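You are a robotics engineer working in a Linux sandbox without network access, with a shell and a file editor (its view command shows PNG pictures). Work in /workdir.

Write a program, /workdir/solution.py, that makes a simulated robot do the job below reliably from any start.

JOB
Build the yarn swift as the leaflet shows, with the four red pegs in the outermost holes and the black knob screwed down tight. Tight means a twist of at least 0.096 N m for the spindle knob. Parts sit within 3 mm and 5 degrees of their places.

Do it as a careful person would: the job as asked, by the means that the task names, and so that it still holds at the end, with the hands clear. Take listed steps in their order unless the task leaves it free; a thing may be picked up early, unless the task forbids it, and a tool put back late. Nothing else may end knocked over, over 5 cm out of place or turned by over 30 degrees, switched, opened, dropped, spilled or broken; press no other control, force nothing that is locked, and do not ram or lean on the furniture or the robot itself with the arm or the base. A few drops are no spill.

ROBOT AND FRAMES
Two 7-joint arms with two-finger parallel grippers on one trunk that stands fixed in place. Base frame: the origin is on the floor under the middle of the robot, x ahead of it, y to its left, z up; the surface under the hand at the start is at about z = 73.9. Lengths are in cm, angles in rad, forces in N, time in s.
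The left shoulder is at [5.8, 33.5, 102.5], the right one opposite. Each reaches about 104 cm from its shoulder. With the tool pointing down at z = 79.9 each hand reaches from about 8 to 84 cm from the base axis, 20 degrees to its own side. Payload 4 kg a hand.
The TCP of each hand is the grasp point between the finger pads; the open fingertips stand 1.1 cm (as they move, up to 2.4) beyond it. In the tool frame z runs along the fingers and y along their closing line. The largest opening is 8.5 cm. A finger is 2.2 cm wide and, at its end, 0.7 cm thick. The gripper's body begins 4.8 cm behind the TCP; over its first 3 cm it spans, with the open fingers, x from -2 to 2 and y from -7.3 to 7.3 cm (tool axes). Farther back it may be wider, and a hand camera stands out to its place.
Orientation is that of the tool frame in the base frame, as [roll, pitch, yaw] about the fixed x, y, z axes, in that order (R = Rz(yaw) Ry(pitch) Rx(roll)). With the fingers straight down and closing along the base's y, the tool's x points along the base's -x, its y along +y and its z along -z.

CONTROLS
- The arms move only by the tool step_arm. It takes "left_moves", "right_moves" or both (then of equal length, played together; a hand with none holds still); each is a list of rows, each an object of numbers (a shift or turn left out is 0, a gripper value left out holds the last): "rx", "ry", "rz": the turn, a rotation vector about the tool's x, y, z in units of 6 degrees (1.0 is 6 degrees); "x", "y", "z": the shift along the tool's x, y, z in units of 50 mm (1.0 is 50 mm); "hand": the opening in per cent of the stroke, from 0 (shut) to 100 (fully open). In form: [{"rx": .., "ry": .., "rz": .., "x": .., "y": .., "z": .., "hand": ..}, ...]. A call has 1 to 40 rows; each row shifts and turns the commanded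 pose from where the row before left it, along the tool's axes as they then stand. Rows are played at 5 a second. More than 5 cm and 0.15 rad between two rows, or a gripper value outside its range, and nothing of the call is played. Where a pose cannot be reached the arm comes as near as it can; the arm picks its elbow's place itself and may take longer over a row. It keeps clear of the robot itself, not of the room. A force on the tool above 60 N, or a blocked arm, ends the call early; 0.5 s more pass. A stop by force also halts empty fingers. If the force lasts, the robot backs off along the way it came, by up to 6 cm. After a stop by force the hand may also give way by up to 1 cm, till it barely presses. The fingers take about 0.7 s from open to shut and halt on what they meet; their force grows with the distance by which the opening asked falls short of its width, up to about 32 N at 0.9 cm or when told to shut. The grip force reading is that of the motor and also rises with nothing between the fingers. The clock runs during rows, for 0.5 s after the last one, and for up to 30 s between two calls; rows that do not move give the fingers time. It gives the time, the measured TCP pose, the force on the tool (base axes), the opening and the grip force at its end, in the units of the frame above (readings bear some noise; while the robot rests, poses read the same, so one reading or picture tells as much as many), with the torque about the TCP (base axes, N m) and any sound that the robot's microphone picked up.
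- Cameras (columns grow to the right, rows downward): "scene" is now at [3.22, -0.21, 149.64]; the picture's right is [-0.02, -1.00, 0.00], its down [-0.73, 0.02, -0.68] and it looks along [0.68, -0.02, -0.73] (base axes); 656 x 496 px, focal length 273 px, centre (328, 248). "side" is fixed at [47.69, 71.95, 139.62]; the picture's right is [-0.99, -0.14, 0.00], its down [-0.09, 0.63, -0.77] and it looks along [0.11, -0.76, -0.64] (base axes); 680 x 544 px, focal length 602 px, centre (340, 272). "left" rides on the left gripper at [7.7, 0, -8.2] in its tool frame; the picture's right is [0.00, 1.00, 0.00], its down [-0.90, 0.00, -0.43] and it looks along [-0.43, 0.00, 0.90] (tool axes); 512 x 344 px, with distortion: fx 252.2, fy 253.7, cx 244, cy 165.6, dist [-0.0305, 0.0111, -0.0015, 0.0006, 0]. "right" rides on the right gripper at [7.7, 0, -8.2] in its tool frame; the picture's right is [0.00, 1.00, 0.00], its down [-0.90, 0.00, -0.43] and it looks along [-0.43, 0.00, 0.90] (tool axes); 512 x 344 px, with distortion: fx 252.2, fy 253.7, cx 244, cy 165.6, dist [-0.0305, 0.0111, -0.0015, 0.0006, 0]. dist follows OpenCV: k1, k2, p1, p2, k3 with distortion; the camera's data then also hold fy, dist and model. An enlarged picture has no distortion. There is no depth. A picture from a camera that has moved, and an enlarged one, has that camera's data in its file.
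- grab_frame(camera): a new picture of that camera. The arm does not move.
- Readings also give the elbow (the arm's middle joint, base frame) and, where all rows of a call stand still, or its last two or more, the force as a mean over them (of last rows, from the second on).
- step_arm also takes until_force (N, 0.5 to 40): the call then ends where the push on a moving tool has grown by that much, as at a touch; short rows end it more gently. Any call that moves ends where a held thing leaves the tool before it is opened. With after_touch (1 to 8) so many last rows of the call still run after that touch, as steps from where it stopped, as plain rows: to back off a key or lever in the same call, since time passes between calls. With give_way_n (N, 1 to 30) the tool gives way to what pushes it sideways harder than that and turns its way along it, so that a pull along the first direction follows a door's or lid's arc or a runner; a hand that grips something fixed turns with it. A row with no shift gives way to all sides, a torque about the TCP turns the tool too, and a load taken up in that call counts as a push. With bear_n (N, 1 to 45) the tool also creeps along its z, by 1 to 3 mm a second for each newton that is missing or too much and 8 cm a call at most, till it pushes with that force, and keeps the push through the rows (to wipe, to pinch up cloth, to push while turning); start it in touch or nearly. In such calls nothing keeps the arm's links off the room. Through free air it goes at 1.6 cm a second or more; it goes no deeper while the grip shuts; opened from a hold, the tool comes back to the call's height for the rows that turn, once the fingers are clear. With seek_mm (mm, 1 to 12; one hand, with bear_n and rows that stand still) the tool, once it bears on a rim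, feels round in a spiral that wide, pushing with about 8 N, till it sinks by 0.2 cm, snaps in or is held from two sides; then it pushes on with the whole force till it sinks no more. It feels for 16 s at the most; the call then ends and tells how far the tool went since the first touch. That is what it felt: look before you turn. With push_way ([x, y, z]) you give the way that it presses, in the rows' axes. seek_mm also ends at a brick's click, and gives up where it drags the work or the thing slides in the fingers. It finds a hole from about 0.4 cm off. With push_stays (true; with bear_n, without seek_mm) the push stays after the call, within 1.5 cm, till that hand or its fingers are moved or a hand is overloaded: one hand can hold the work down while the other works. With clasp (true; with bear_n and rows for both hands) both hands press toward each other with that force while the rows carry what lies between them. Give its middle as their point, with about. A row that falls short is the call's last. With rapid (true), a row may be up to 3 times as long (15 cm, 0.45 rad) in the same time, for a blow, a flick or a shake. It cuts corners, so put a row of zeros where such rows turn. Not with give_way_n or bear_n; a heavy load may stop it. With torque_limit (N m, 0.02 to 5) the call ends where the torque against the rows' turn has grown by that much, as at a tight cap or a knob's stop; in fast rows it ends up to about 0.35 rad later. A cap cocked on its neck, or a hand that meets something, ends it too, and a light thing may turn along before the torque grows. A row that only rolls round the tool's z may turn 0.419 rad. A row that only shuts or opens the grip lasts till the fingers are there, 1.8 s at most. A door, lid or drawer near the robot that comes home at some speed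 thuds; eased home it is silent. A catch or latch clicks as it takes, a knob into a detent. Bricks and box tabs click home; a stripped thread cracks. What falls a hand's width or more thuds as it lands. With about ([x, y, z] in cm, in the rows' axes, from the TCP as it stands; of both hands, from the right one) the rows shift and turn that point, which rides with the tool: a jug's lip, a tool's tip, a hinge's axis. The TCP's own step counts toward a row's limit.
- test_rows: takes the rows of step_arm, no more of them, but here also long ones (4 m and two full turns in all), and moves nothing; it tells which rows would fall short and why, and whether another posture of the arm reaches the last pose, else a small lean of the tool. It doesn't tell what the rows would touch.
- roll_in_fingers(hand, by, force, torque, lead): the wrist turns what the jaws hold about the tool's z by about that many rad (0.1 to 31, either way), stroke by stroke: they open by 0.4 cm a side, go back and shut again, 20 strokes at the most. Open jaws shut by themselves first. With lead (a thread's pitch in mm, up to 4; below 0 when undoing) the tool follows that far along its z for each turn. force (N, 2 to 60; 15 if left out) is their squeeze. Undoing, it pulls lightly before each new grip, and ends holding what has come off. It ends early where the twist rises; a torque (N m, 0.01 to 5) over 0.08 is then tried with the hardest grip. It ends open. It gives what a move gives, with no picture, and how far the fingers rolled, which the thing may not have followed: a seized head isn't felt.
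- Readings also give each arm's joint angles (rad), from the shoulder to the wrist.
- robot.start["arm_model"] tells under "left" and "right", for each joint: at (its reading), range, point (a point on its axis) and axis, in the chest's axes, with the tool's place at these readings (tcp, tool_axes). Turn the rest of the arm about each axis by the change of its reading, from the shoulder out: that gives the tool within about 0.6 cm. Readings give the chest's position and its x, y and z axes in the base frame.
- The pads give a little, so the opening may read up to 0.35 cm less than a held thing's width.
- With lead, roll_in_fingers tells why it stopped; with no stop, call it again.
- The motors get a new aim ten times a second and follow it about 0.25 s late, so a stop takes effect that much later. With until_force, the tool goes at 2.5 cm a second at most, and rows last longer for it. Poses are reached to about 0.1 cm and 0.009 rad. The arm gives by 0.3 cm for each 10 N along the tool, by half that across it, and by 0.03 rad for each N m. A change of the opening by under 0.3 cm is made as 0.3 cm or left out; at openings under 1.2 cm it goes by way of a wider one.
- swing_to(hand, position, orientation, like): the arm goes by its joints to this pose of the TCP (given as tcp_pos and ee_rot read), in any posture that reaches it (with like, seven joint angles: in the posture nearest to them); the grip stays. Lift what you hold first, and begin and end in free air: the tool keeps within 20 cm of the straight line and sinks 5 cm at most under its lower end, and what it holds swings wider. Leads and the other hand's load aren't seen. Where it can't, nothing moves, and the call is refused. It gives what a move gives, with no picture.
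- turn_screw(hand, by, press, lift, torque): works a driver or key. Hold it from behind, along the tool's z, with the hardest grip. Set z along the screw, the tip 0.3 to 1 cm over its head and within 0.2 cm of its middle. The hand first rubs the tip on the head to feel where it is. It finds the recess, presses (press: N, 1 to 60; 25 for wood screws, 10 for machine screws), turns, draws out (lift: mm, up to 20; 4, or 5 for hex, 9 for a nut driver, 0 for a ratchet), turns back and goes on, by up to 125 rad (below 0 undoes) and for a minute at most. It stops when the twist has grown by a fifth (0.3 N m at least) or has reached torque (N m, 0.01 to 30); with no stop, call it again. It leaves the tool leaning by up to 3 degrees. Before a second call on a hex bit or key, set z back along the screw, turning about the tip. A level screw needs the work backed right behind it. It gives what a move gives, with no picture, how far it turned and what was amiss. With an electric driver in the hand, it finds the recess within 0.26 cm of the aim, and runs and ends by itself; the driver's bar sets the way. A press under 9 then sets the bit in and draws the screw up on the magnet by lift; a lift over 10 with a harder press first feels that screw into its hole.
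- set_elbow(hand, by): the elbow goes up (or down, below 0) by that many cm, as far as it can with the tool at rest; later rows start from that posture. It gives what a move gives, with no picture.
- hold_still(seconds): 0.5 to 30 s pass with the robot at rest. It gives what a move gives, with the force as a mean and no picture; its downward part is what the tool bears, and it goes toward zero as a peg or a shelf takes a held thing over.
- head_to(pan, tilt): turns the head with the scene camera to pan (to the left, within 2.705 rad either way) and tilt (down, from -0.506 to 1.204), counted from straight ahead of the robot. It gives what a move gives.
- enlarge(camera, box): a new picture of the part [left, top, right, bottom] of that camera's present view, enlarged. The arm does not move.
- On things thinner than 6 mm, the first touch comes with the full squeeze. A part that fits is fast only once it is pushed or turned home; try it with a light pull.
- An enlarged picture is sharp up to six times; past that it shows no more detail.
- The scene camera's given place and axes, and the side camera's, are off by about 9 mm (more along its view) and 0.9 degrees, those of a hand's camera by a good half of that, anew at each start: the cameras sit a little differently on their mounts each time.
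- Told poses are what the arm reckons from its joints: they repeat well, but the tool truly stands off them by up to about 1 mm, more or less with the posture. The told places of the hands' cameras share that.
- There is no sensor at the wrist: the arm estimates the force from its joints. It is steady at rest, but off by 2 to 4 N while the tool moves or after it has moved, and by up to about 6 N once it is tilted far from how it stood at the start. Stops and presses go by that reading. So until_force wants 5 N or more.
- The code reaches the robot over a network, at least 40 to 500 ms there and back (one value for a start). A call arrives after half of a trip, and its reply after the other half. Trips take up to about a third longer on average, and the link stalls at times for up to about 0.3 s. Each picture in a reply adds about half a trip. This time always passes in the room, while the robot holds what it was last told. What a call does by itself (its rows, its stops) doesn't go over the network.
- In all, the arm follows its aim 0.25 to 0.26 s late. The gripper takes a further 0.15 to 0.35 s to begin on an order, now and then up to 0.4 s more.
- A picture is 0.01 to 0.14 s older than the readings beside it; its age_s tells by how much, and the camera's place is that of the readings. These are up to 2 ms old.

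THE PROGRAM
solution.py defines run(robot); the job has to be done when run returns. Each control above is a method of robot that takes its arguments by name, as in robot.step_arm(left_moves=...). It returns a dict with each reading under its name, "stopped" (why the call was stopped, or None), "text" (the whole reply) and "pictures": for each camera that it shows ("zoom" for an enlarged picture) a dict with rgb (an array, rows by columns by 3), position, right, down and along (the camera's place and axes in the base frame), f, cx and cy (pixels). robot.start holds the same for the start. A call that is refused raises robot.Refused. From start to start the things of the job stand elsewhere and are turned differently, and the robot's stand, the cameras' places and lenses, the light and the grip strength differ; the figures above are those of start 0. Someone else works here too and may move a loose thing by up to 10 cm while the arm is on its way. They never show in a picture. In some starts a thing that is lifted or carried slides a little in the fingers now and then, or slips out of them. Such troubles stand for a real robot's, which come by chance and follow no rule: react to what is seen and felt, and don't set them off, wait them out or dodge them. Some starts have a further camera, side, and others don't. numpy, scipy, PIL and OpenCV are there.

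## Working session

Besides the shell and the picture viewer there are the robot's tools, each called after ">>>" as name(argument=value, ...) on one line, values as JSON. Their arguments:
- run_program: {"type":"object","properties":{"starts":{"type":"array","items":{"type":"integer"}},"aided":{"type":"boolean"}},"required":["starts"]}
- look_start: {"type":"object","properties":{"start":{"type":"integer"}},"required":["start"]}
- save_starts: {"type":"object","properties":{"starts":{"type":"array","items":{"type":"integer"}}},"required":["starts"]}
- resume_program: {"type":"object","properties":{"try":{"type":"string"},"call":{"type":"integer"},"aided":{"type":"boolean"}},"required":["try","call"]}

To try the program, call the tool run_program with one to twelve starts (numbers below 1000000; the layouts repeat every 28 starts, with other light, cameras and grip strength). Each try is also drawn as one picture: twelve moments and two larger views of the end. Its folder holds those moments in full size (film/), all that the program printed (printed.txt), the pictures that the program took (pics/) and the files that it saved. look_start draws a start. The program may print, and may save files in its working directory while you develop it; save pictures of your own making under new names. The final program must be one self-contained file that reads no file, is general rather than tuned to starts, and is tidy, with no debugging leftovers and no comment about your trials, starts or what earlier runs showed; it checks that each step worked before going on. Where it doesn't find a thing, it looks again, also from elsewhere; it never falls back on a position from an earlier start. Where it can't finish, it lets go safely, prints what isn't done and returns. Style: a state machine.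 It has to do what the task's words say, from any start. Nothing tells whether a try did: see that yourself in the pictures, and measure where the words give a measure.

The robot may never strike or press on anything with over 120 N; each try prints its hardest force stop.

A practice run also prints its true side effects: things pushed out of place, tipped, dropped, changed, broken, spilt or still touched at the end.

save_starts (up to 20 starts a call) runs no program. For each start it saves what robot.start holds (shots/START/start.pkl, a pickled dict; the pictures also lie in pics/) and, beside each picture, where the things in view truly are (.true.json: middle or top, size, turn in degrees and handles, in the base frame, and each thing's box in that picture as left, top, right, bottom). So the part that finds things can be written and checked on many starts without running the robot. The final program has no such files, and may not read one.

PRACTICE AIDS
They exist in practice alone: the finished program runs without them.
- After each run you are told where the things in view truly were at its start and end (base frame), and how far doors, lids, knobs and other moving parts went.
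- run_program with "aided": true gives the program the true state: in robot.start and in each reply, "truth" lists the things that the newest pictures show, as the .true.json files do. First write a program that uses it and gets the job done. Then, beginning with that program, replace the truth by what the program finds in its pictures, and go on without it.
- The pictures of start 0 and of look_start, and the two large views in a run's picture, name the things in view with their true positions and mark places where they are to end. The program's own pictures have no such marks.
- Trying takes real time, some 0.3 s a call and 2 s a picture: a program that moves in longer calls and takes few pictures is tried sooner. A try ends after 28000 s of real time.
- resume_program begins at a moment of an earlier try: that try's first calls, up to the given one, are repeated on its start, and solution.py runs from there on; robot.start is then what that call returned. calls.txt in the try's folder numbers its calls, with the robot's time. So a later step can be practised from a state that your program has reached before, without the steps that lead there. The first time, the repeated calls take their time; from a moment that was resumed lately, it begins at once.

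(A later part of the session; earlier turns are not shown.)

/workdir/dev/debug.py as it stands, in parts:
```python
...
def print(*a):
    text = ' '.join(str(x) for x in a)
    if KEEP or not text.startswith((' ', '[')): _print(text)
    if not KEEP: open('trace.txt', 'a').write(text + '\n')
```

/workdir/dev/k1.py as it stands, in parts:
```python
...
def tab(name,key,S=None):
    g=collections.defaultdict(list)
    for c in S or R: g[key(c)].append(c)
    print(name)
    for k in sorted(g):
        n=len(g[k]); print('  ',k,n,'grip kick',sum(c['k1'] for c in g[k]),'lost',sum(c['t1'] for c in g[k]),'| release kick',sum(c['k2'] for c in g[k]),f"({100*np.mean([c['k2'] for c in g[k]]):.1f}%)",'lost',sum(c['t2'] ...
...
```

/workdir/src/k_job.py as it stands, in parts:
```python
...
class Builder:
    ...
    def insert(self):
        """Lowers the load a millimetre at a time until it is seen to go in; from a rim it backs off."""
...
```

```bash
cd /workdir && cat > dev/k3.py <<'E'
import sys; sys.argv=['', '035_*']
sys.path.insert(0,'dev')
from k1 import *
L=lambda c:int(round(np.degrees(c['lean'])))
tab('all',lambda c:0)
tab('lean/deep',lambda c:(L(c),c['deep']))
S=[c for c in R if c['tilt']<1]
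tab('lean/deep tilt<1',lambda c:(L(c),c['deep']),S)
tab('tilt way',lambda c:(c['tilt'],c['way'] if c['tilt'] else 0))
tab('dz',lambda c:c['dz'],S)
tab('dz,tilt',lambda c:(c['dz'],c['tilt']),S)
tab('run',lambda c:c['run'],S)
for c in R:
    if c['k1'] or c['k2']: print(c['run'],c['call'],L(c),c['deep'],c['tilt'],c['way'],c['dz'],c['mv'],c['rot'],'k1' if c['k1'] else '', 't1' if c['t1'] else '','k2' if c['k2'] else '', 't2' if c['t2'] else '')
E
python3 dev/k3.py
```

```text
all
   0 2675 grip kick 8 lost 0 | release kick 51 (1.9%) lost 12
lean/deep
   (-28, False) 406 grip kick 1 lost 0 | release kick 11 (2.7%) lost 3
   (-28, True) 205 grip kick 3 lost 0 | release kick 4 (2.0%) lost 2
   (-15, False) 933 grip kick 3 lost 0 | release kick 19 (2.0%) lost 4
   (-15, True) 471 grip kick 0 lost 0 | release kick 6 (1.3%) lost 1
   (0, False) 425 grip kick 0 lost 0 | release kick 11 (2.6%) lost 2
   (0, True) 235 grip kick 1 lost 0 | release kick 0 (0.0%) lost 0
lean/deep tilt<1
   (-28, False) 385 grip kick 1 lost 0 | release kick 5 (1.3%) lost 2
   (-28, True) 195 grip kick 3 lost 0 | release kick 2 (1.0%) lost 1
   (-15, False) 884 grip kick 2 lost 0 | release kick 4 (0.5%) lost 0
   (-15, True) 443 grip kick 0 lost 0 | release kick 0 (0.0%) lost 0
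   (0, False) 413 grip kick 0 lost 0 | release kick 6 (1.5%) lost 1
   (0, True) 222 grip kick 1 lost 0 | release kick 0 (0.0%) lost 0
tilt way
   (0.0, 0) 1296 grip kick 5 lost 0 | release kick 4 (0.3%) lost 0
   (0.55, 1) 634 grip kick 1 lost 0 | release kick 6 (0.9%) lost 2
   (0.55, 3) 612 grip kick 1 lost 0 | release kick 7 (1.1%) lost 2
   (1.4, 1) 69 grip kick 1 lost 0 | release kick 12 (17.4%) lost 2
   (1.4, 3) 64 grip kick 0 lost 0 | release kick 22 (34.4%) lost 6
dz
   -0.1 751 grip kick 3 lost 0 | release kick 9 (1.2%) lost 1
   0.0 732 grip kick 1 lost 0 | release kick 2 (0.3%) lost 1
   0.1 738 grip kick 2 lost 0 | release kick 3 (0.4%) lost 1
   0.2 321 grip kick 1 lost 0 | release kick 3 (0.9%) lost 1
dz,tilt
   (-0.1, 0.0) 391 grip kick 2 lost 0 | release kick 1 (0.3%) lost 0
   (-0.1, 0.55) 360 grip kick 1 lost 0 | release kick 8 (2.2%) lost 1
   (0.0, 0.0) 372 grip kick 1 lost 0 | release kick 0 (0.0%) lost 0
   (0.0, 0.55) 360 grip kick 0 lost 0 | release kick 2 (0.6%) lost 1
   (0.1, 0.0) 367 grip kick 1 lost 0 | release kick 2 (0.5%) lost 0
   (0.1, 0.55) 371 grip kick 1 lost 0 | release kick 1 (0.3%) lost 1
   (0.2, 0.0) 166 grip kick 1 lost 0 | release kick 1 (0.6%) lost 0
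   (0.2, 0.55) 155 grip kick 0 lost 0 | release kick 2 (1.3%) lost 1
run
   start10 318 grip kick 0 lost 0 | release kick 3 (0.9%) lost 0
   start11 39 grip kick 0 lost 0 | release kick 1 (2.6%) lost 1
   start15 245 grip kick 2 lost 0 | release kick 1 (0.4%) lost 0
   start18 137 grip kick 0 lost 0 | release kick 2 (1.5%) lost 0
   start19 198 grip kick 0 lost 0 | release kick 0 (0.0%) lost 0
   start2 263 grip kick 1 lost 0 | release kick 2 (0.8%) lost 1
   start28 285 grip kick 0 lost 0 | release kick 1 (0.4%) lost 1
   start40 139 grip kick 0 lost 0 | release kick 2 (1.4%) lost 1
   start47 336 grip kick 0 lost 0 | release kick 4 (1.2%) lost 0
   start5 279 grip kick 0 lost 0 | release kick 0 (0.0%) lost 0
   start6 303 grip kick 4 lost 0 | release kick 1 (0.3%) lost 0
start10 517 -15 True 1.4 3 0.1 [0.1, 0.0, 0.12] [0.26, -1.32, 0.12]   k2 
start10 524 -28 False 0.55 1 -0.1 [-0.04, -0.01, -0.15] [0.21, 0.69, 0.05]   k2 
start10 645 0 False 0.55 1 0.0 [-0.03, 0.0, -0.02] [-0.23, 0.4, 0.0]   k2 
start10 660 0 False 0.0 3 -0.1 [0.13, -0.04, -0.08] [-0.0, -0.0, 0.0]   k2 
start10 677 -15 True 1.4 1 0.0 [-0.01, 0.0, 0.0] [-0.07, 1.49, 0.0]   k2 
start10 729 -15 False 1.4 3 0.0 [0.02, 0.01, 0.0] [-0.4, -1.43, -0.06]   k2 
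start11 590 -28 False 0.55 3 -0.1 [-0.0, -0.03, -0.12] [0.07, -0.69, 0.1]   k2 t2
start15 443 -15 False 1.4 1 0.2 [-0.05, 0.06, 0.24] [-0.16, 1.43, 0.11]   k2 
start15 499 -15 False 1.4 3 -0.1 [0.01, -0.05, -0.12] [0.18, -1.09, 0.0]   k2 t2
start15 792 0 True 0.55 3 0.1 [0.02, 0.0, 0.1] [-0.0, -0.0, -0.0] k1   
start15 797 -28 True 0.0 3 0.1 [0.02, -0.01, 0.11] [-0.0, -0.0, 0.0] k1  k2 
start15 923 -15 False 1.4 3 0.0 [0.05, 0.01, -0.05] [-0.3, -1.49, -0.0]   k2 
start15 1049 -15 True 1.4 1 0.1 [-0.03, -0.02, 0.11] [0.0, 1.72, -0.0]   k2 
start15 1052 -15 False 1.4 1 0.1 [-0.07, -0.01, 0.09] [0.0, 1.43, -0.01] k1   
start15 1074 -15 False 1.4 1 0.1 [-0.06, -0.02, 0.09] [-0.11, 1.55, 0.0]   k2 t2
start18 482 -15 False 0.55 1 0.2 [-0.02, 0.0, 0.2] [0.11, 0.4, 0.0]   k2 
start18 490 -15 False 0.55 3 -0.1 [0.01, -0.04, -0.11] [0.15, -0.69, 0.55]   k2 
start18 544 0 False 1.4 1 -0.1 [-0.04, -0.01, -0.06] [0.41, 1.15, 0.0]   k2 
start18 753 0 False 1.4 3 -0.1 [0.03, -0.02, -0.08] [-0.13, -1.55, -0.06]   k2 t2
start19 602 0 False 1.4 3 0.1 [0.06, -0.02, 0.14] [-0.11, -1.55, 0.0]   k2 
start19 706 -15 False 1.4 3 -0.1 [0.01, -0.01, -0.12] [0.13, -0.86, 0.0]   k2 
start19 906 -15 False 1.4 3 -0.1 [0.03, -0.03, -0.1] [0.33, -1.6, 0.11]   k2 
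start19 1162 -28 True 1.4 3 0.0 [0.02, 0.02, 0.01] [-0.13, -1.38, -0.1]   k2 t2
start2 690 -28 False 1.4 1 0.1 [-0.08, -0.02, 0.17] [-0.2, 1.49, -0.05]   k2 
start2 727 -28 True 0.55 1 0.1 [-0.14, -0.01, 0.11] [-0.0, 0.69, -0.0]   k2 t2
start2 890 -15 False 1.4 1 0.0 [-0.03, -0.01, 0.02] [-0.05, 1.49, -0.06]   k2 
start2 893 -15 False 0.55 1 -0.1 [-0.07, -0.07, -0.08] [-0.17, 0.46, 0.0] k1  k2 
start2 1079 0 False 1.4 3 0.1 [0.03, 0.02, 0.12] [0.0, -1.49, 0.0]   k2 
start2 1168 -15 False 1.4 3 -0.1 [0.02, -0.01, -0.13] [0.01, -1.38, -0.06]   k2 t2
start28 512 -28 False 1.4 3 0.1 [0.03, 0.03, 0.09] [-0.03, -1.55, 0.05]   k2 
start28 514 -28 False 0.55 3 0.0 [0.04, 0.01, -0.01] [-0.11, -0.74, -0.0]   k2 t2
start28 671 -28 True 1.4 3 -0.1 [0.07, 0.04, -0.09] [0.13, -1.49, 0.11]   k2 
start28 721 -15 False 1.4 3 0.0 [0.05, 0.01, -0.03] [0.06, -1.72, -0.0]   k2 
start28 967 -28 False 1.4 1 0.0 [-0.04, 0.0, 0.0] [-0.06, 1.03, -0.1]   k2 
start28 974 -28 False 1.4 3 0.0 [0.04, 0.0, 0.03] [-0.23, -1.55, -0.11]   k2 
start28 983 -15 True 1.4 3 0.1 [0.0, 0.01, 0.06] [-0.35, -1.38, -0.0]   k2 
start28 993 -15 True 1.4 1 0.1 [-0.16, 0.02, 0.07] [-0.14, 1.43, -0.11]   k2 
start28 1047 -15 False 1.4 3 0.1 [0.04, 0.0, 0.09] [0.19, -1.6, -0.05]   k2 
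start40 503 -15 True 1.4 1 0.0 [-0.12, -0.1, -0.03] [-0.31, 1.49, -0.1]   k2 t2
start40 593 0 False 0.55 1 0.2 [0.04, -0.01, 0.13] [0.11, 0.46, 0.06]   k2 t2
start40 839 0 False 0.0 3 0.1 [-0.01, 0.03, 0.1] [-0.0, -0.0, -0.0]   k2 
start40 1007 -15 False 1.4 3 0.2 [0.01, -0.03, 0.26] [0.27, -0.97, 0.06]   k2 
start47 648 -15 False 0.55 3 -0.1 [0.02, 0.01, -0.08] [-0.13, -0.52, 0.0]   k2 
start47 681 0 False 0.55 3 -0.1 [0.01, 0.01, -0.1] [-0.24, -0.52, -0.06]   k2 
start47 687 0 False 0.55 3 -0.1 [-0.03, 0.01, -0.1] [-0.13, -0.52, 0.06]   k2 
start47 779 -28 False 1.4 1 0.2 [-0.03, 0.04, 0.24] [-0.06, 1.38, -0.0]   k2 
start47 915 -28 False 0.55 3 -0.1 [0.02, -0.03, -0.11] [0.19, -0.57, 0.2]   k2 
start47 1112 -15 False 1.4 3 -0.1 [0.09, 0.0, -0.09] [0.11, -1.32, 0.0]   k2 
start5 713 -15 False 1.4 3 0.0 [0.12, -0.05, 0.03] [0.11, -1.6, 0.0]   k2 t2
start5 973 -15 False 1.4 3 0.0 [0.06, 0.0, 0.0] [0.28, -1.6, 0.06]   k2 
start6 753 -28 False 1.4 3 0.1 [0.09, 0.0, 0.11] [0.11, -1.09, 0.0]   k2 t2
start6 1010 0 False 1.4 1 -0.1 [-0.06, -0.13, -0.09] [0.18, 1.49, 0.0]   k2 
start6 1014 -28 False 0.0 3 0.2 [0.01, 0.04, 0.23] [0.0, -0.0, 0.0] k1  k2 
start6 1017 -15 False 0.0 3 0.0 [-0.05, 0.02, 0.02] [0.23, -0.29, -0.0] k1   
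start6 1192 -28 True 0.0 3 -0.1 [0.01, -0.11, -0.07] [-0.06, -0.0, -0.1] k1   
start6 1195 -28 True 0.0 3 -0.1 [-0.03, -0.01, -0.09] [-0.24, -0.06, 0.45] k1   
```

```bash
cd /workdir && cat src/k_job.py
```

```text
# ---------------------------------------------------------------- the job

MAT_HEIGHT = 74.5  # a first guess, until the hand cameras have measured it
KNOB_TORQUE = 0.15  # N m
HEADROOM = 19  # at this height over the mat a hand is clear of all parts
MOST_ENTRIES, MOST_STEPS, MOST_SETBACKS = 6, 50, 25


class State(enum.Enum):
    CALIBRATE, SURVEY, CHOOSE, FETCH, LINE_UP, INSERT, SEAT, VERIFY, TIGHTEN, END = range(10)
    DETOUR, PUSH, TURN_OVER, SET_DOWN, RECOVER = range(10, 15)


class Builder:
    """The state machine: each state is the method of its name, which returns the next state."""

    def __init__(self, robot):
        self.robot, self.head = robot, Camera(robot, "scene")
        self.arms = [Arm(robot, "left"), Arm(robot, "right")]
        self.scene, self.calibrated = Scene(None), False
        self.arm, self.name = self.arms[0], "foot"  # the hand at work and its part
        self.spot = None  # that part's goal on the mat, if it is not to go on its seat yet
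        self.unchecked, self.checked = set(), set()  # seats that need a close look, and that have just had one
        self.fetches, self.entries = 0, 0  # tries at bringing that part, and at getting it into its seat
        self.watcher, self.steps, self.setbacks = None, 0, 0

    def run(self):
        state = State.CALIBRATE
        while state is not State.END and self.setbacks <= MOST_SETBACKS and self.steps <= MOST_STEPS:
            try:
                state = getattr(self, state.name.lower())()
            except (Setback, self.robot.Refused) as trouble:
                print(f"{state.name.lower()}: {trouble}")
                state, self.setbacks = State.RECOVER, self.setbacks + 1
        self.stand_down()
        undone = [f"seating the {name}" for name in self.scene.waiting()]
        undone += [] if self.scene.tight else ["tightening the knob"]
        print("Not done: " + ", ".join(undone) if undone else "The yarn swift is built.")

    # ------------------------------------------------------------ states

    def calibrate(self):
        """Measures the cameras' errors, the kit's scale and the mat's height on the two arms of the kit."""
        self.rest()
        self.robot.head_to(pan=0.0, tilt=0.85)
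        self.head.error = np.eye(4)
        whole = self.head.look()
        self.scene = Scene(Tray(whole, MAT_HEIGHT))
        rough = [bar.at(pose(whole.on_plane(whole.project(bar.place), MAT_HEIGHT), turn(UP * bar.heading)))
                 for bar in self.bars_from_afar(whole)]
        bars = [self.calibrate_arm(arm, bar) for arm, bar in zip(self.arms, rough)]
        scale, height = np.mean([(bar.scale, bar.place[2]) for bar in bars], axis=0)
        self.scene.scale = scale
        self.rest()
        whole = self.head.look()
        calibrate_head(whole, self.bars_from_afar(whole), bars)
        self.scene, self.calibrated = Scene(Tray(whole, height), scale, bars), True
        return State.SURVEY

    def survey(self):
        """With the hands clear, looks whether all is as it was left, and searches for what is missing."""
        self.rest()
        whole = self.head.look()
        with contextlib.suppress(Setback):  # a tray that is partly hidden is taken to be where it was
            self.scene.note_tray(Tray(whole, self.scene.tray.centre[2]))
        if "pale" in self.scene.seated:
            self.find_cross(whole)
        else:
            self.confirm("foot")
            self.look_for(["foot"], self.head, whole)
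        scene, tray = self.scene, self.scene.tray
        for name in SEATS:
            if name not in self.unchecked | self.checked:
                self.confirm(name)
        if self.unchecked and "foot" in scene.loose:
            self.arm, self.name, self.spot = self.arms[self.setbacks % 2], min(self.unchecked), None
            return State.VERIFY
        self.look_for(scene.missing(), self.head, whole)
        across, swing = tray.half[1] * level(tray.heading + np.pi / 2), (0, 50, -50, 100, -100)[self.setbacks % 5]
        for arm, side in itertools.product(self.arms, (0.15, 0.75)):
            if scene.missing() and self.aim(arm, tray.centre + arm.sign * side * across, swing * DEG, -25 * DEG, 38):
                self.look_for(scene.missing(), arm.camera, arm.camera.look())
        self.rest()
        if scene.missing():
            raise Setback("not found: " + ", ".join(scene.missing()))
        if not scene.block:
            scene.note_block()
        return State.CHOOSE

    def choose(self):
        """Settles the next step, in the leaflet's order."""
        scene, foot, self.spot = self.scene, self.scene.loose["foot"], None
        self.steps, self.checked = self.steps + 1, set()
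        if not scene.seated:
            spot = best_spot(self.arms, scene.tray, foot, scene.things("foot"))
            if length(spot - foot.place) > 1 or not foot.upright:
                self.name, self.spot = "foot", foot.at(pose(spot))
                return State.FETCH
        if "knob" in scene.seated and not scene.tight:
            self.name = "knob"
            return State.TIGHTEN
        if not scene.waiting():
            return State.END
        self.name = scene.waiting()[0]
        if self.name == "pale":
            scene.cross_heading = best_cross(self.arms, scene.tray, foot.place, scene.scale, scene.things())[1]
        if kind_of(self.name) == "peg":
            self.pair_peg_and_hole()
        return State.FETCH if self.route().way() else State.DETOUR

    def detour(self):
        """Looks closely at a part that no hand can take straight to its seat, and settles how to get it there."""
        middle = self.scene.loose[self.name].middle
        self.arm = self.nearest_arm(middle)
        if self.aim(self.arm, middle, 0, -20 * DEG, 28):
            self.sight()
        self.rest()
        if self.route().way():
            return State.FETCH
        self.spot = self.route().stopover()
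        return State.FETCH if self.spot else State.PUSH

    def push(self):
        """Makes room round a part that no hand can take: turns the cross, or slides the part away."""
        push, self.arm, stances = self.route().push(self.steps)
        self.arm.grip(0)
        self.travel(self.arm, stances[0].shifted(UP * 4))
        self.reach_for(stances[0])
        self.scene = push.scenes[-1]
        self.arm.move(*stances, stances[-2], step=0.35, touch=12)
        self.travel(self.arm, self.arm.stance.shifted(UP * 7))
        return State.SURVEY

    def fetch(self):
        """Goes over the part, looks until it is seen to keep still, and takes it."""
        self.fetches, self.entries = self.fetches + 1, 0
        for _ in range(6):
            before = self.scene.loose[self.name]
            self.arm, grasp = self.best_grasp()
            self.arm.grip(opening_for(before))
            self.travel(self.arm, grasp.shifted(UP * 7))
            part = self.sight()
            turned = min(nearest(part.headings() - grasp.heading, 0), key=abs)
            if length(part.middle - before.middle) < 0.3 and abs(turned) < 0.2 and part.axis @ before.axis > 0.98:
                break
        else:
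            raise Setback(f"the {self.name} does not keep still")
        arm = self.arm
        place = part.middle + turn(UP * turned) @ (grasp.place - before.middle)
        self.reach_for(Stance(place, grasp.heading + turned, grasp.lean))
        if isinstance(part, Bar):  # a grip would not tell that an arm was moved along its length
            sure(fit(part, [arm.camera.look()], [0.2] * 3, [DEG] * 3, hidden_by=self.scene.things(self.name)))
        arm.take(part)
        self.scene.forget(self.name)
        arm.check_load()
        return State.TURN_OVER if part.overturned else State.SET_DOWN if self.spot else State.LINE_UP

    def turn_over(self):
        """Passes an overturned arm of the kit to the other hand, which takes it from another side."""
        giver, taker, self.spot = self.arm, self.free_arm(), None
        meeting = np.array([60.0, 0.0, self.scene.tray.centre[2] + HEADROOM])
        self.travel(giver, giver.stance.at_least(meeting[2] - 6))
        self.travel(giver, Stance(meeting, np.pi, giver.stance.lean))
        self.measure_load()
        along, bank = giver.held.pose[:3, 0], giver.sign * (45 if abs(giver.load.axis[1]) > 0.7 else 90) * DEG
        spin = turn(-AHEAD * bank) @ turn(np.cross(along, AHEAD * np.sign(along[0])))
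        giver.move(Stance.of(pose(meeting, spin @ giver.tool[:3, :3]), np.pi))
        grasp = Stance(giver.held.middle - AHEAD * BAR_GRIP, np.pi, 0.0, bank)
        grasp = grasp.advanced(GRIPS[self.name][2] - fingertip(BAR_WIDTH))
        taker.grip(opening_for(giver.load) + 1)
        taker.move(grasp.advanced(-14), step=4.0)
        taker.move(grasp, step=0.5, touch=12)
        taker.take(giver.held)
        self.arm, other = (taker, giver) if taker.holds() else (giver, taker)
        other.load = None
        other.grip(opening_for(self.arm.load))
        other.move(other.stance.advanced(-14))
        self.rest(but=self.arm)
        self.arm.move(Stance(meeting, np.pi - self.arm.sign * np.pi / 2, 0.0))
        self.arm.held = sure(settle(self.arm.held, [self.head.look(self.arm.held.shape)], 0.3, self.arm.camera.hidden_by))
        if self.arm.held.overturned:
            raise Setback(f"the {self.name} arm is not yet right side up")
        return State.LINE_UP

    def set_down(self):
        """Carries the load to its spot on the mat and lets go."""
        self.travel(self.arm, self.best_placing())
        with contextlib.suppress(Setback):  # a load that is not seen clearly is set down as it was reckoned
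            self.measure_load()
        stance = self.best_placing()
        self.travel(self.arm, stance)
        self.arm.move(stance, step=0.3, touch=8)
        self.let_go()
        self.sight()
        self.fetches = 0
        return State.SURVEY

    def line_up(self):
        """Carries the load to its seat and, seen from above and from the side, holds it just over the mouth."""
        self.entries += 1
        if self.entries > MOST_ENTRIES:
            raise Setback(f"the {self.name} does not go in")
        arm, stance = self.arm, self.best_placing()
        over = stance.shifted(UP * (SEATS[self.name].depth + 1.2))
        self.travel(arm, self.clear_of_hole(over) if arm.load.kind == "peg" else over)
        self.watcher = watcher = self.post_watcher()
        watcher.agree_on(self.measure(watcher.base))
        for gap in (1.2, 0.35):
            goal = self.goal()
            stance = Planner.placing(arm, arm.load, goal.moved(watcher.mouth - goal.place), stance.heading)
            arm.move(stance.at_least(arm.stance.place[2]), stance.shifted(UP * gap), step=0.7)
            watcher.follow()
        if arm.load.kind == "peg":
            arm.align(watcher.axis)
            watcher.follow()
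        other_aim = 0.06 * level(self.entries * np.pi / 2) * (self.entries > 2)
        for _ in range(10):
            if arm.trim(watcher.aside + other_aim):
                watcher.follow()
        return State.INSERT

    def insert(self):
        """Lowers the load a millimetre at a time until it is seen to go in; from a rim it backs off."""
        watcher = self.watcher
        lowered, step = watcher.entered, 0.1
        while step > 0 or lowered > -0.3:
            self.arm.nudge(-UP * step)
            watcher.follow()
            lowered += step
            if watcher.entered > 0.3:
                return State.SEAT
            if watcher.pressed > 0.06 or lowered - watcher.entered > 0.3:
                step = -0.2
        return State.LINE_UP

    def seat(self):
        """Sets the load home and lets go."""
        depth = SEATS[self.name].depth * self.scene.scale
        if self.arm.load.kind != "peg":
            self.slide_down_spindle(depth)
        elif not self.sink_peg(depth):
            return State.LINE_UP
        self.unchecked.add(self.name)
        self.let_go()
        self.fetches = 0
        return State.VERIFY

    def verify(self):
        """Looks closely whether a part sits on its seat."""
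        scene, name, goal = self.scene, self.name, self.goal()
        height = self.post_watcher().height_of(goal)
        self.unchecked.remove(name)
        if height < np.inf:
            self.checked.add(name)
            scene.forget(name)
            scene.loose[name] = goal.moved(UP * height)
        elif goal.kind == "peg":
            scene.forget(name)
        if height > 0.25:
            raise Setback(f"the {name} is not seated")
        scene.note_seated(name)
        return State.SURVEY

    def tighten(self):
        """Screws the knob down until the twist rises, and looks whether it went down."""
        scene = self.scene
        self.arm = arm = self.nearest_arm(self.goal().place)

        def grasp():
            return self.planner(self.goal()).grasp(arm, arm.inward(self.goal().place), 0, self.goal())

        self.rest(but=arm)
        arm.grip(opening_for(self.goal()))
        self.travel(arm, grasp().shifted(UP * 5))
        scene.loose["foot"] = sure(settle(scene.loose["foot"], [arm.camera.look()], 0.4, scene.things("foot"), 0.1))
        self.reach_for(grasp())
        for _ in range(5):
            stopped = arm.read(self.robot.roll_in_fingers(hand=arm.side, by=31, force=15, torque=KNOB_TORQUE,
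                                                          lead=10 * THREAD_PITCH))["stopped"]
            if stopped:
                break
        self.travel(arm, grasp().shifted(UP * 8))
        height = self.post_watcher().height_of(self.goal())
        if not height < 0.25:
            scene.forget("knob")
        if not (height < -THREAD_LENGTH / 2 and "twist" in (stopped or "")):
            raise Setback("the knob is not tight")
        scene.tight = True
        return State.SURVEY

    def recover(self):
        """After a setback: sets a load down, or notes its loss, and begins anew from what is seen."""
        arm = self.arm
        arm.wait(1.5)
        self.rest(but=arm)
        if arm.load and not self.spot:
            if arm.holds():
                self.spot = next(filter(self.placings, self.scene.spots(self.name, arm.held.place)), None)
                if self.spot:
                    return State.SET_DOWN
            elif length((arm.held.place - self.goal().place)[:2]) < 1.5:
                self.unchecked.add(self.name)
        if arm.load:
            self.put_down()
            if self.name not in self.unchecked:
                self.scene.forget(self.name)
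        return State.SURVEY if self.calibrated else State.CALIBRATE

    def stand_down(self):
        """Sets down whatever is still held and takes the hands clear."""
        try:
            if self.arm.load:
                self.put_down()
            self.rest()
        except (Setback, self.robot.Refused) as trouble:
            print(f"The hands may not be clear: {trouble}")

    # ------------------------------------------------------------ choosing

    def goal(self):
        """The part at work, posed where it is to go."""
        return self.spot or self.scene.goal(self.name)

    def free_arm(self):
        return self.arms[self.arm is self.arms[0]]

    def nearest_arm(self, point):
        return min(self.arms, key=lambda arm: arm.span(point))

    def planner(self, part):
        return Planner(self.scene.obstacles(self.name), part)

    def route(self):
        return Route(self.arms, self.scene, self.name, self.spot)

    def placings(self, goal):
        return self.planner(goal).placings(self.arm, self.arm.load, goal, self.arm.stance.heading)

    def best_grasp(self):
        """The best way to take the part; another one each time once that has failed twice."""
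        way = self.route().way(skip=3 * max(0, self.fetches - 2) % 10)
        if not way:
            raise Setback(f"no hand can take the {self.name} where it is to go")
        self.rest(but=way[0])
        return way

    def best_placing(self):
        for _, stance in self.placings(self.goal())[:8]:
            if self.arm.can_pass(stance.shifted(UP * 6), stance):
                return stance
        raise Setback(f"the hand cannot set the {self.name} down")

    def clear_of_hole(self, over):
        """A stance beyond the hole, in which the peg does not hide it from the hand's camera."""
        arm, rim = self.arm, self.goal().world(ring(1.1, TENON, 12))
        for ahead in np.arange(1.5 + 6 * abs(over.lean), 14):
            stance = over.shifted(1.3 * UP + ahead * level(over.heading))
            if not arm.load.hides(arm.mount[:3, 3], carried(np.linalg.inv(stance.tool), rim)).any():
                break
        return stance

    def pair_peg_and_hole(self):
        """Takes the farther hole of an arm first, so that no peg is reached over, and the easiest peg for it."""
        scene, loose, waiting = self.scene, self.scene.loose, self.scene.waiting()
        arm = self.nearest_arm(loose[self.name].place)
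        holes = [name for name in waiting if SEATS[name].base == SEATS[self.name].base]
        self.name = max(holes, key=lambda name: arm.span(scene.on_seat(name).place))
        peg = min(waiting, key=lambda name: Route(self.arms, scene, name, self.goal()).cost())
        loose[self.name], loose[peg] = loose[peg], loose[self.name]

    # ------------------------------------------------------------ moving

    def travel(self, arm, goal):
        """Goes up, across and down, no higher than things on the way require; stays clear above the goal."""
        hand = np.vstack([gripper_skin(arm.opening)] + ([arm.load.shape] if arm.load else []))
        margin, obstacles = 1.2 if isinstance(arm.load, Turned) else 2.2, self.scene.obstacles()

        def clear_height(stance):
            rise = obstacles.rise(carried(stance.tool, hand), margin)
            return stance.place[2] + rise if rise else 0

        height = max(map(clear_height, [arm.stance, *arm.stance.way_to(goal, 1.5, 0.07)]))
        if arm.load and height > arm.stance.place[2]:
            arm.move(arm.stance.at_least(min(height, arm.stance.place[2] + 2)), step=0.15)
        legs = arm.raised(arm.stance, height), arm.raised(goal, height), goal.at_least(clear_height(goal))
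        for stance, touch in zip(legs, (None, None, 12 if arm.load else None)):
            if length(np.subtract(stance.tool, arm.tool)).max() > 0.1:
                arm.move(stance, step=2.5 if arm.load else 4.0, touch=touch)

    def reach_for(self, grasp):
        arm = self.arm
        arm.move(grasp.at_least(arm.stance.place[2] - 1), grasp, step=0.5, touch=12)
        if length(arm.stance.place - grasp.place) > 0.5:
            raise Setback(f"the hand met something above the {self.name}")

    def slide_down_spindle(self, depth):
        """Goes down, and a little to each side where the load catches on the end of the thread."""
        arm = self.arm
        home = arm.stance.shifted(UP * (self.watcher.entered - depth))
        for attempt in range(12):
            there = home.shifted(0.1 * level(attempt * 135 * DEG) * (attempt > 0))
            arm.move(there.at_least(arm.stance.place[2] - 0.1), there, step=0.5, touch=8 + attempt)
            if arm.stance.place[2] - home.place[2] < (0.12 if attempt < 3 else 0.3):
                return
        raise Setback(f"the {self.name} sticks on the spindle")

    def sink_peg(self, depth):
        """Lowers a peg in line with its hole till it just bears on the level arm; False if it does not get there."""
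        watcher = self.watcher
        for attempt in range(35):
            gap, pressed = depth - watcher.entered, watcher.pressed
            if pressed > -0.1 and gap < (0.1 + 0.008 * attempt if pressed > 0.04 else -0.1):
                return True
            if watcher.entered < 0.1:
                break
            step = -0.1 if pressed > 0.15 else 0.2 if gap - pressed > 0.25 else 0.1
            aside = watcher.aside * (pressed > 0.04 or length(watcher.aside) > 0.06) / 2
            self.arm.align(watcher.axis, aside - UP * step)
            watcher.follow()
        return False

    def put_down(self):
        """Lowers the load, if it is still there, onto whatever is under it, and lets go."""
        arm = self.arm
        if arm.holds():
            drop = (arm.held.shape[:, 2] - self.scene.obstacles().ground(arm.held.shape)).min()
            arm.play(arm.rows([arm.stance.shifted(-UP * max(drop, 0))], 0.5, 0.13), touch=8)
        self.let_go()

    def let_go(self):
        """Opens the fingers gently and rises off the part."""
        arm = self.arm
        self.scene.loose[self.name], arm.load = arm.held, None
        arm.grip(*(opening_for(self.scene.loose[self.name]) - np.array([1.8, 1.45, 1.1, 0.4])))
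        self.travel(arm, arm.stance.shifted(UP * 8))

    def rest(self, but=None):
        mat = self.scene.tray.centre[2] if self.scene.tray else MAT_HEIGHT
        for arm in self.arms:
            if arm is not but and length(arm.stance.place - arm.rest.place) > 3:
                arm.retire(mat + HEADROOM)

    def aim(self, arm, point, swing, lean, distance):
        """Points the hand's camera at a point from well above all parts; False if the arm cannot."""
        heading, height = arm.inward(point) + swing, self.scene.tray.centre[2] + (HEADROOM if self.calibrated else 13)
        stances = (arm.standing(point - tool_axes(heading, lean) @ carried(arm.mount, UP * distance), heading, lean)
                   .at_least(height) for lean in np.arange(lean, 1, 2 * DEG))
        stance = next((stance for stance in stances if arm.bend(stance) > arm.LEAST_BEND), None)
        self.rest(but=arm)
        if not (stance and arm.reaches(stance, 0) and arm.can_pass(stance)):
            return False
        arm.move(stance, step=4.0)
        return True

    def post_watcher(self):
        """Sends the free hand to where it sees the seat from the side, across the line of the other's sight."""
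        arm, seat, scene = self.arm, SEATS[self.name], self.scene
        free, mouth = self.free_arm(), seat.mouth(scene.part(seat.base))
        stances = lookouts(free, mouth, arm.stance.heading, scene.tray, scene.things(self.name))
        stance = next(filter(free.can_pass, stances[:12]), None)
        if not stance:
            raise Setback(f"the {free.side} hand finds no place to watch from")
        free.grip(WIDE_OPEN)
        self.travel(free, stance)
        return Watcher(free.camera, arm, scene, self.name)

    # ------------------------------------------------------------ looking

    def bars_from_afar(self, whole):
        """The two bars as they fit the uncalibrated head's pictures, from left to right."""
        bars = []
        for kind in ("pale", "dark"):
            for middle, heading in patches(kind, whole, self.scene.tray, [], 3):
                bar = Bar(kind, pose(middle - UP * PATCHES[kind][2], turn(UP * heading)), self.scene.scale)
                view = self.head.look(bar.shape)
                bar = fit_whole_bar(bar, view, (0.7, 0.7, 2.5), view.frame[:3, :3])
                if bar.quality > SURE:
                    bars.append(bar)
                    break
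            else:
                raise Setback(f"the {kind} arm is not in sight")
        return sorted(bars, key=lambda bar: -bar.place[1])

    def calibrate_arm(self, arm, rough):
        """Looks at a bar from several sides, which gives the camera's error and the bar's place and scale."""
        arm.camera.error = np.eye(4)
        self.aim(arm, rough.middle, nearest(rough.heading + np.pi / 2 - arm.inward(rough.middle), 0, np.pi),
                 -20 * DEG, 38)
        view = arm.camera.look()
        first = sure(fit_whole_bar(rough, view, (0.8, 1.5, 1.3), rough.pose[:3, :3]))
        seen = [Edges(first, view, ()).match(0.06)]
        bar = first = first.at(pose(first.place, turn(UP * first.heading)))
        end = min(Bar.holes[[1, 4]], key=lambda hole: abs(arm.span(bar.world(hole)) - 45))
        for point, swing, lean in ((end, 0, -35), (end, -100, 0), (end, 0, 12), (end, 100, 0), (end * 0, 0, -15)):
            if self.aim(arm, bar.world(point), swing * DEG, lean * DEG, 23):
                view = arm.camera.look(around(bar.world(point), 5))
                sighting = fit(bar, [view], (0.8, 0.8, 1), np.array([0.7, 0.7, 1.5]) * DEG, about=bar.world(point))
                if sighting.quality > SURE:
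                    seen.append(Edges(sighting, view, ()).match(0.06))
                    bar = calibrate_hand(arm.camera, seen, first)
        if len(seen) < 5 or bar.quality < 0.7:
            raise Setback(f"the {arm.side} camera's views of the {bar.kind} arm do not agree")
        return bar

    def confirm(self, name):
        """Looks with the head whether a loose part is still there, or whether a peg stands in its hole."""
        scene = self.scene
        if name in scene.loose or kind_of(name) == "peg" and scene.tight:
            part, others = scene.loose.get(name) or scene.on_seat(name), scene.things(name)
            view = self.head.look(part.shape)
            seen = settle(part, [view], 0.5, others, 0.2 if name in scene.loose else 0.5)
            if seen.quality < SURE:
                if name in scene.seated:
                    self.unchecked.add(name)
                elif view.shows(part.shape, others).mean() > 0.4:
                    scene.forget(name)
            elif name not in scene.loose:
                scene.note_seated(name)
            elif length(seen.middle - part.middle) > 0.6:
                scene.loose[name] = scene.tray.surfaced(seen, view.eye)

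    def find_cross(self, whole):
        """Looks with the head where the swift stands, how its arms have turned, and whether the dark one is tipped."""
        hub = self.scene.part("pale").place

        def sighting(scene, name, shift, tilt):
            bar, view = scene.part(name), self.head.look(scene.part("pale").world(ring(BAR_LENGTH / 2, BAR_HEIGHT)))
            return fit(bar, [view], (shift, shift / 2, 0.25), np.array(tilt) * DEG, bar.pose[:3, :3],
                       hidden_by=scene.things(name))

        def guesses():
            yield hub, self.scene.cross_heading, 0.5
            for spot, heading in patches("pale", whole, self.scene.tray, [], 3):
                yield hub, heading, 0.5
                yield whole.on_plane(whole.project(spot), hub[2] + BAR_HEIGHT), heading, 2.0

        pale = sure(likeliest(sighting(self.scene.with_cross(place, heading), "pale", shift, (0.5, 1, 3))
                              for place, heading, shift in guesses()))
        self.scene = self.scene.with_cross(pale.place, pale.heading)
        if self.scene.tight:
            dark = sighting(self.scene, "dark", 0.4, (0.3, 2.5, 1))
            self.scene.dark_tip = -np.arcsin(dark.pose[2, 0]) if dark.quality > SURE else self.scene.dark_tip

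    def look_for(self, names, camera, whole):
        scene = self.scene
        for name in names:
            if name in scene.missing():
                part = search(camera, whole, kind_of(name), scene)
                scene.loose.update({name: part} if part else {})

    def sight(self):
        """Measures the part at work from where the hand stands, and follows it if it was moved."""
        scene, camera = self.scene, self.arm.camera
        part = scene.loose.pop(self.name)
        views = [camera.look(), camera.look(part.close_up)]
        seen = settle(part, views, 0.6, scene.things(), 0.5)
        if seen.quality < SURE:
            hidden = views[0].shows(part.world(part.focus), scene.things()).mean() < 0.4
            seen = part if hidden else search(camera, views[0], part.kind, scene)
        if not seen:
            scene.doubted.append(part.middle)
            raise Setback(f"the {self.name} is not where it was")
        scene.loose[self.name] = scene.tray.surfaced(seen, views[0].eye)
        return scene.loose[self.name]

    def measure_load(self):
        """Measures how the load sits in the fingers; returns the views."""
        arm, held = self.arm, self.arm.held
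        views = [arm.camera.look(), arm.camera.look(held.world(held.focus))]
        tipped = 1 if held.kind in ("collar", "knob") else 4
        arm.note_load(sure(likeliest(fit(held, views, (0.25 * play, 0.1, 0.3 * play),
                                         np.array([0.5, tipped * play, 0.7]) * DEG, arm.tool[:3, :3],
                                         arm.stance.place, self.scene.things()) for play in (1, 3))))
        return views

    def measure(self, base):
        """Measures the load and, in the same pictures, the base that it is to go on; returns the base."""
        seat = SEATS[self.name]
        views = [*self.measure_load(), self.arm.camera.look(around(seat.mouth(base), 2))]
        tilt = np.array([0.3, 0.3, 1]) * DEG * isinstance(base, Bar)
        return sure(fit(base, views, (0.4, 0.4, 0.15), tilt, about=seat.mouth(base),
                        hidden_by=[self.arm.held, *self.scene.things(seat.base)]))


def run(robot):
    Builder(robot).run()
```

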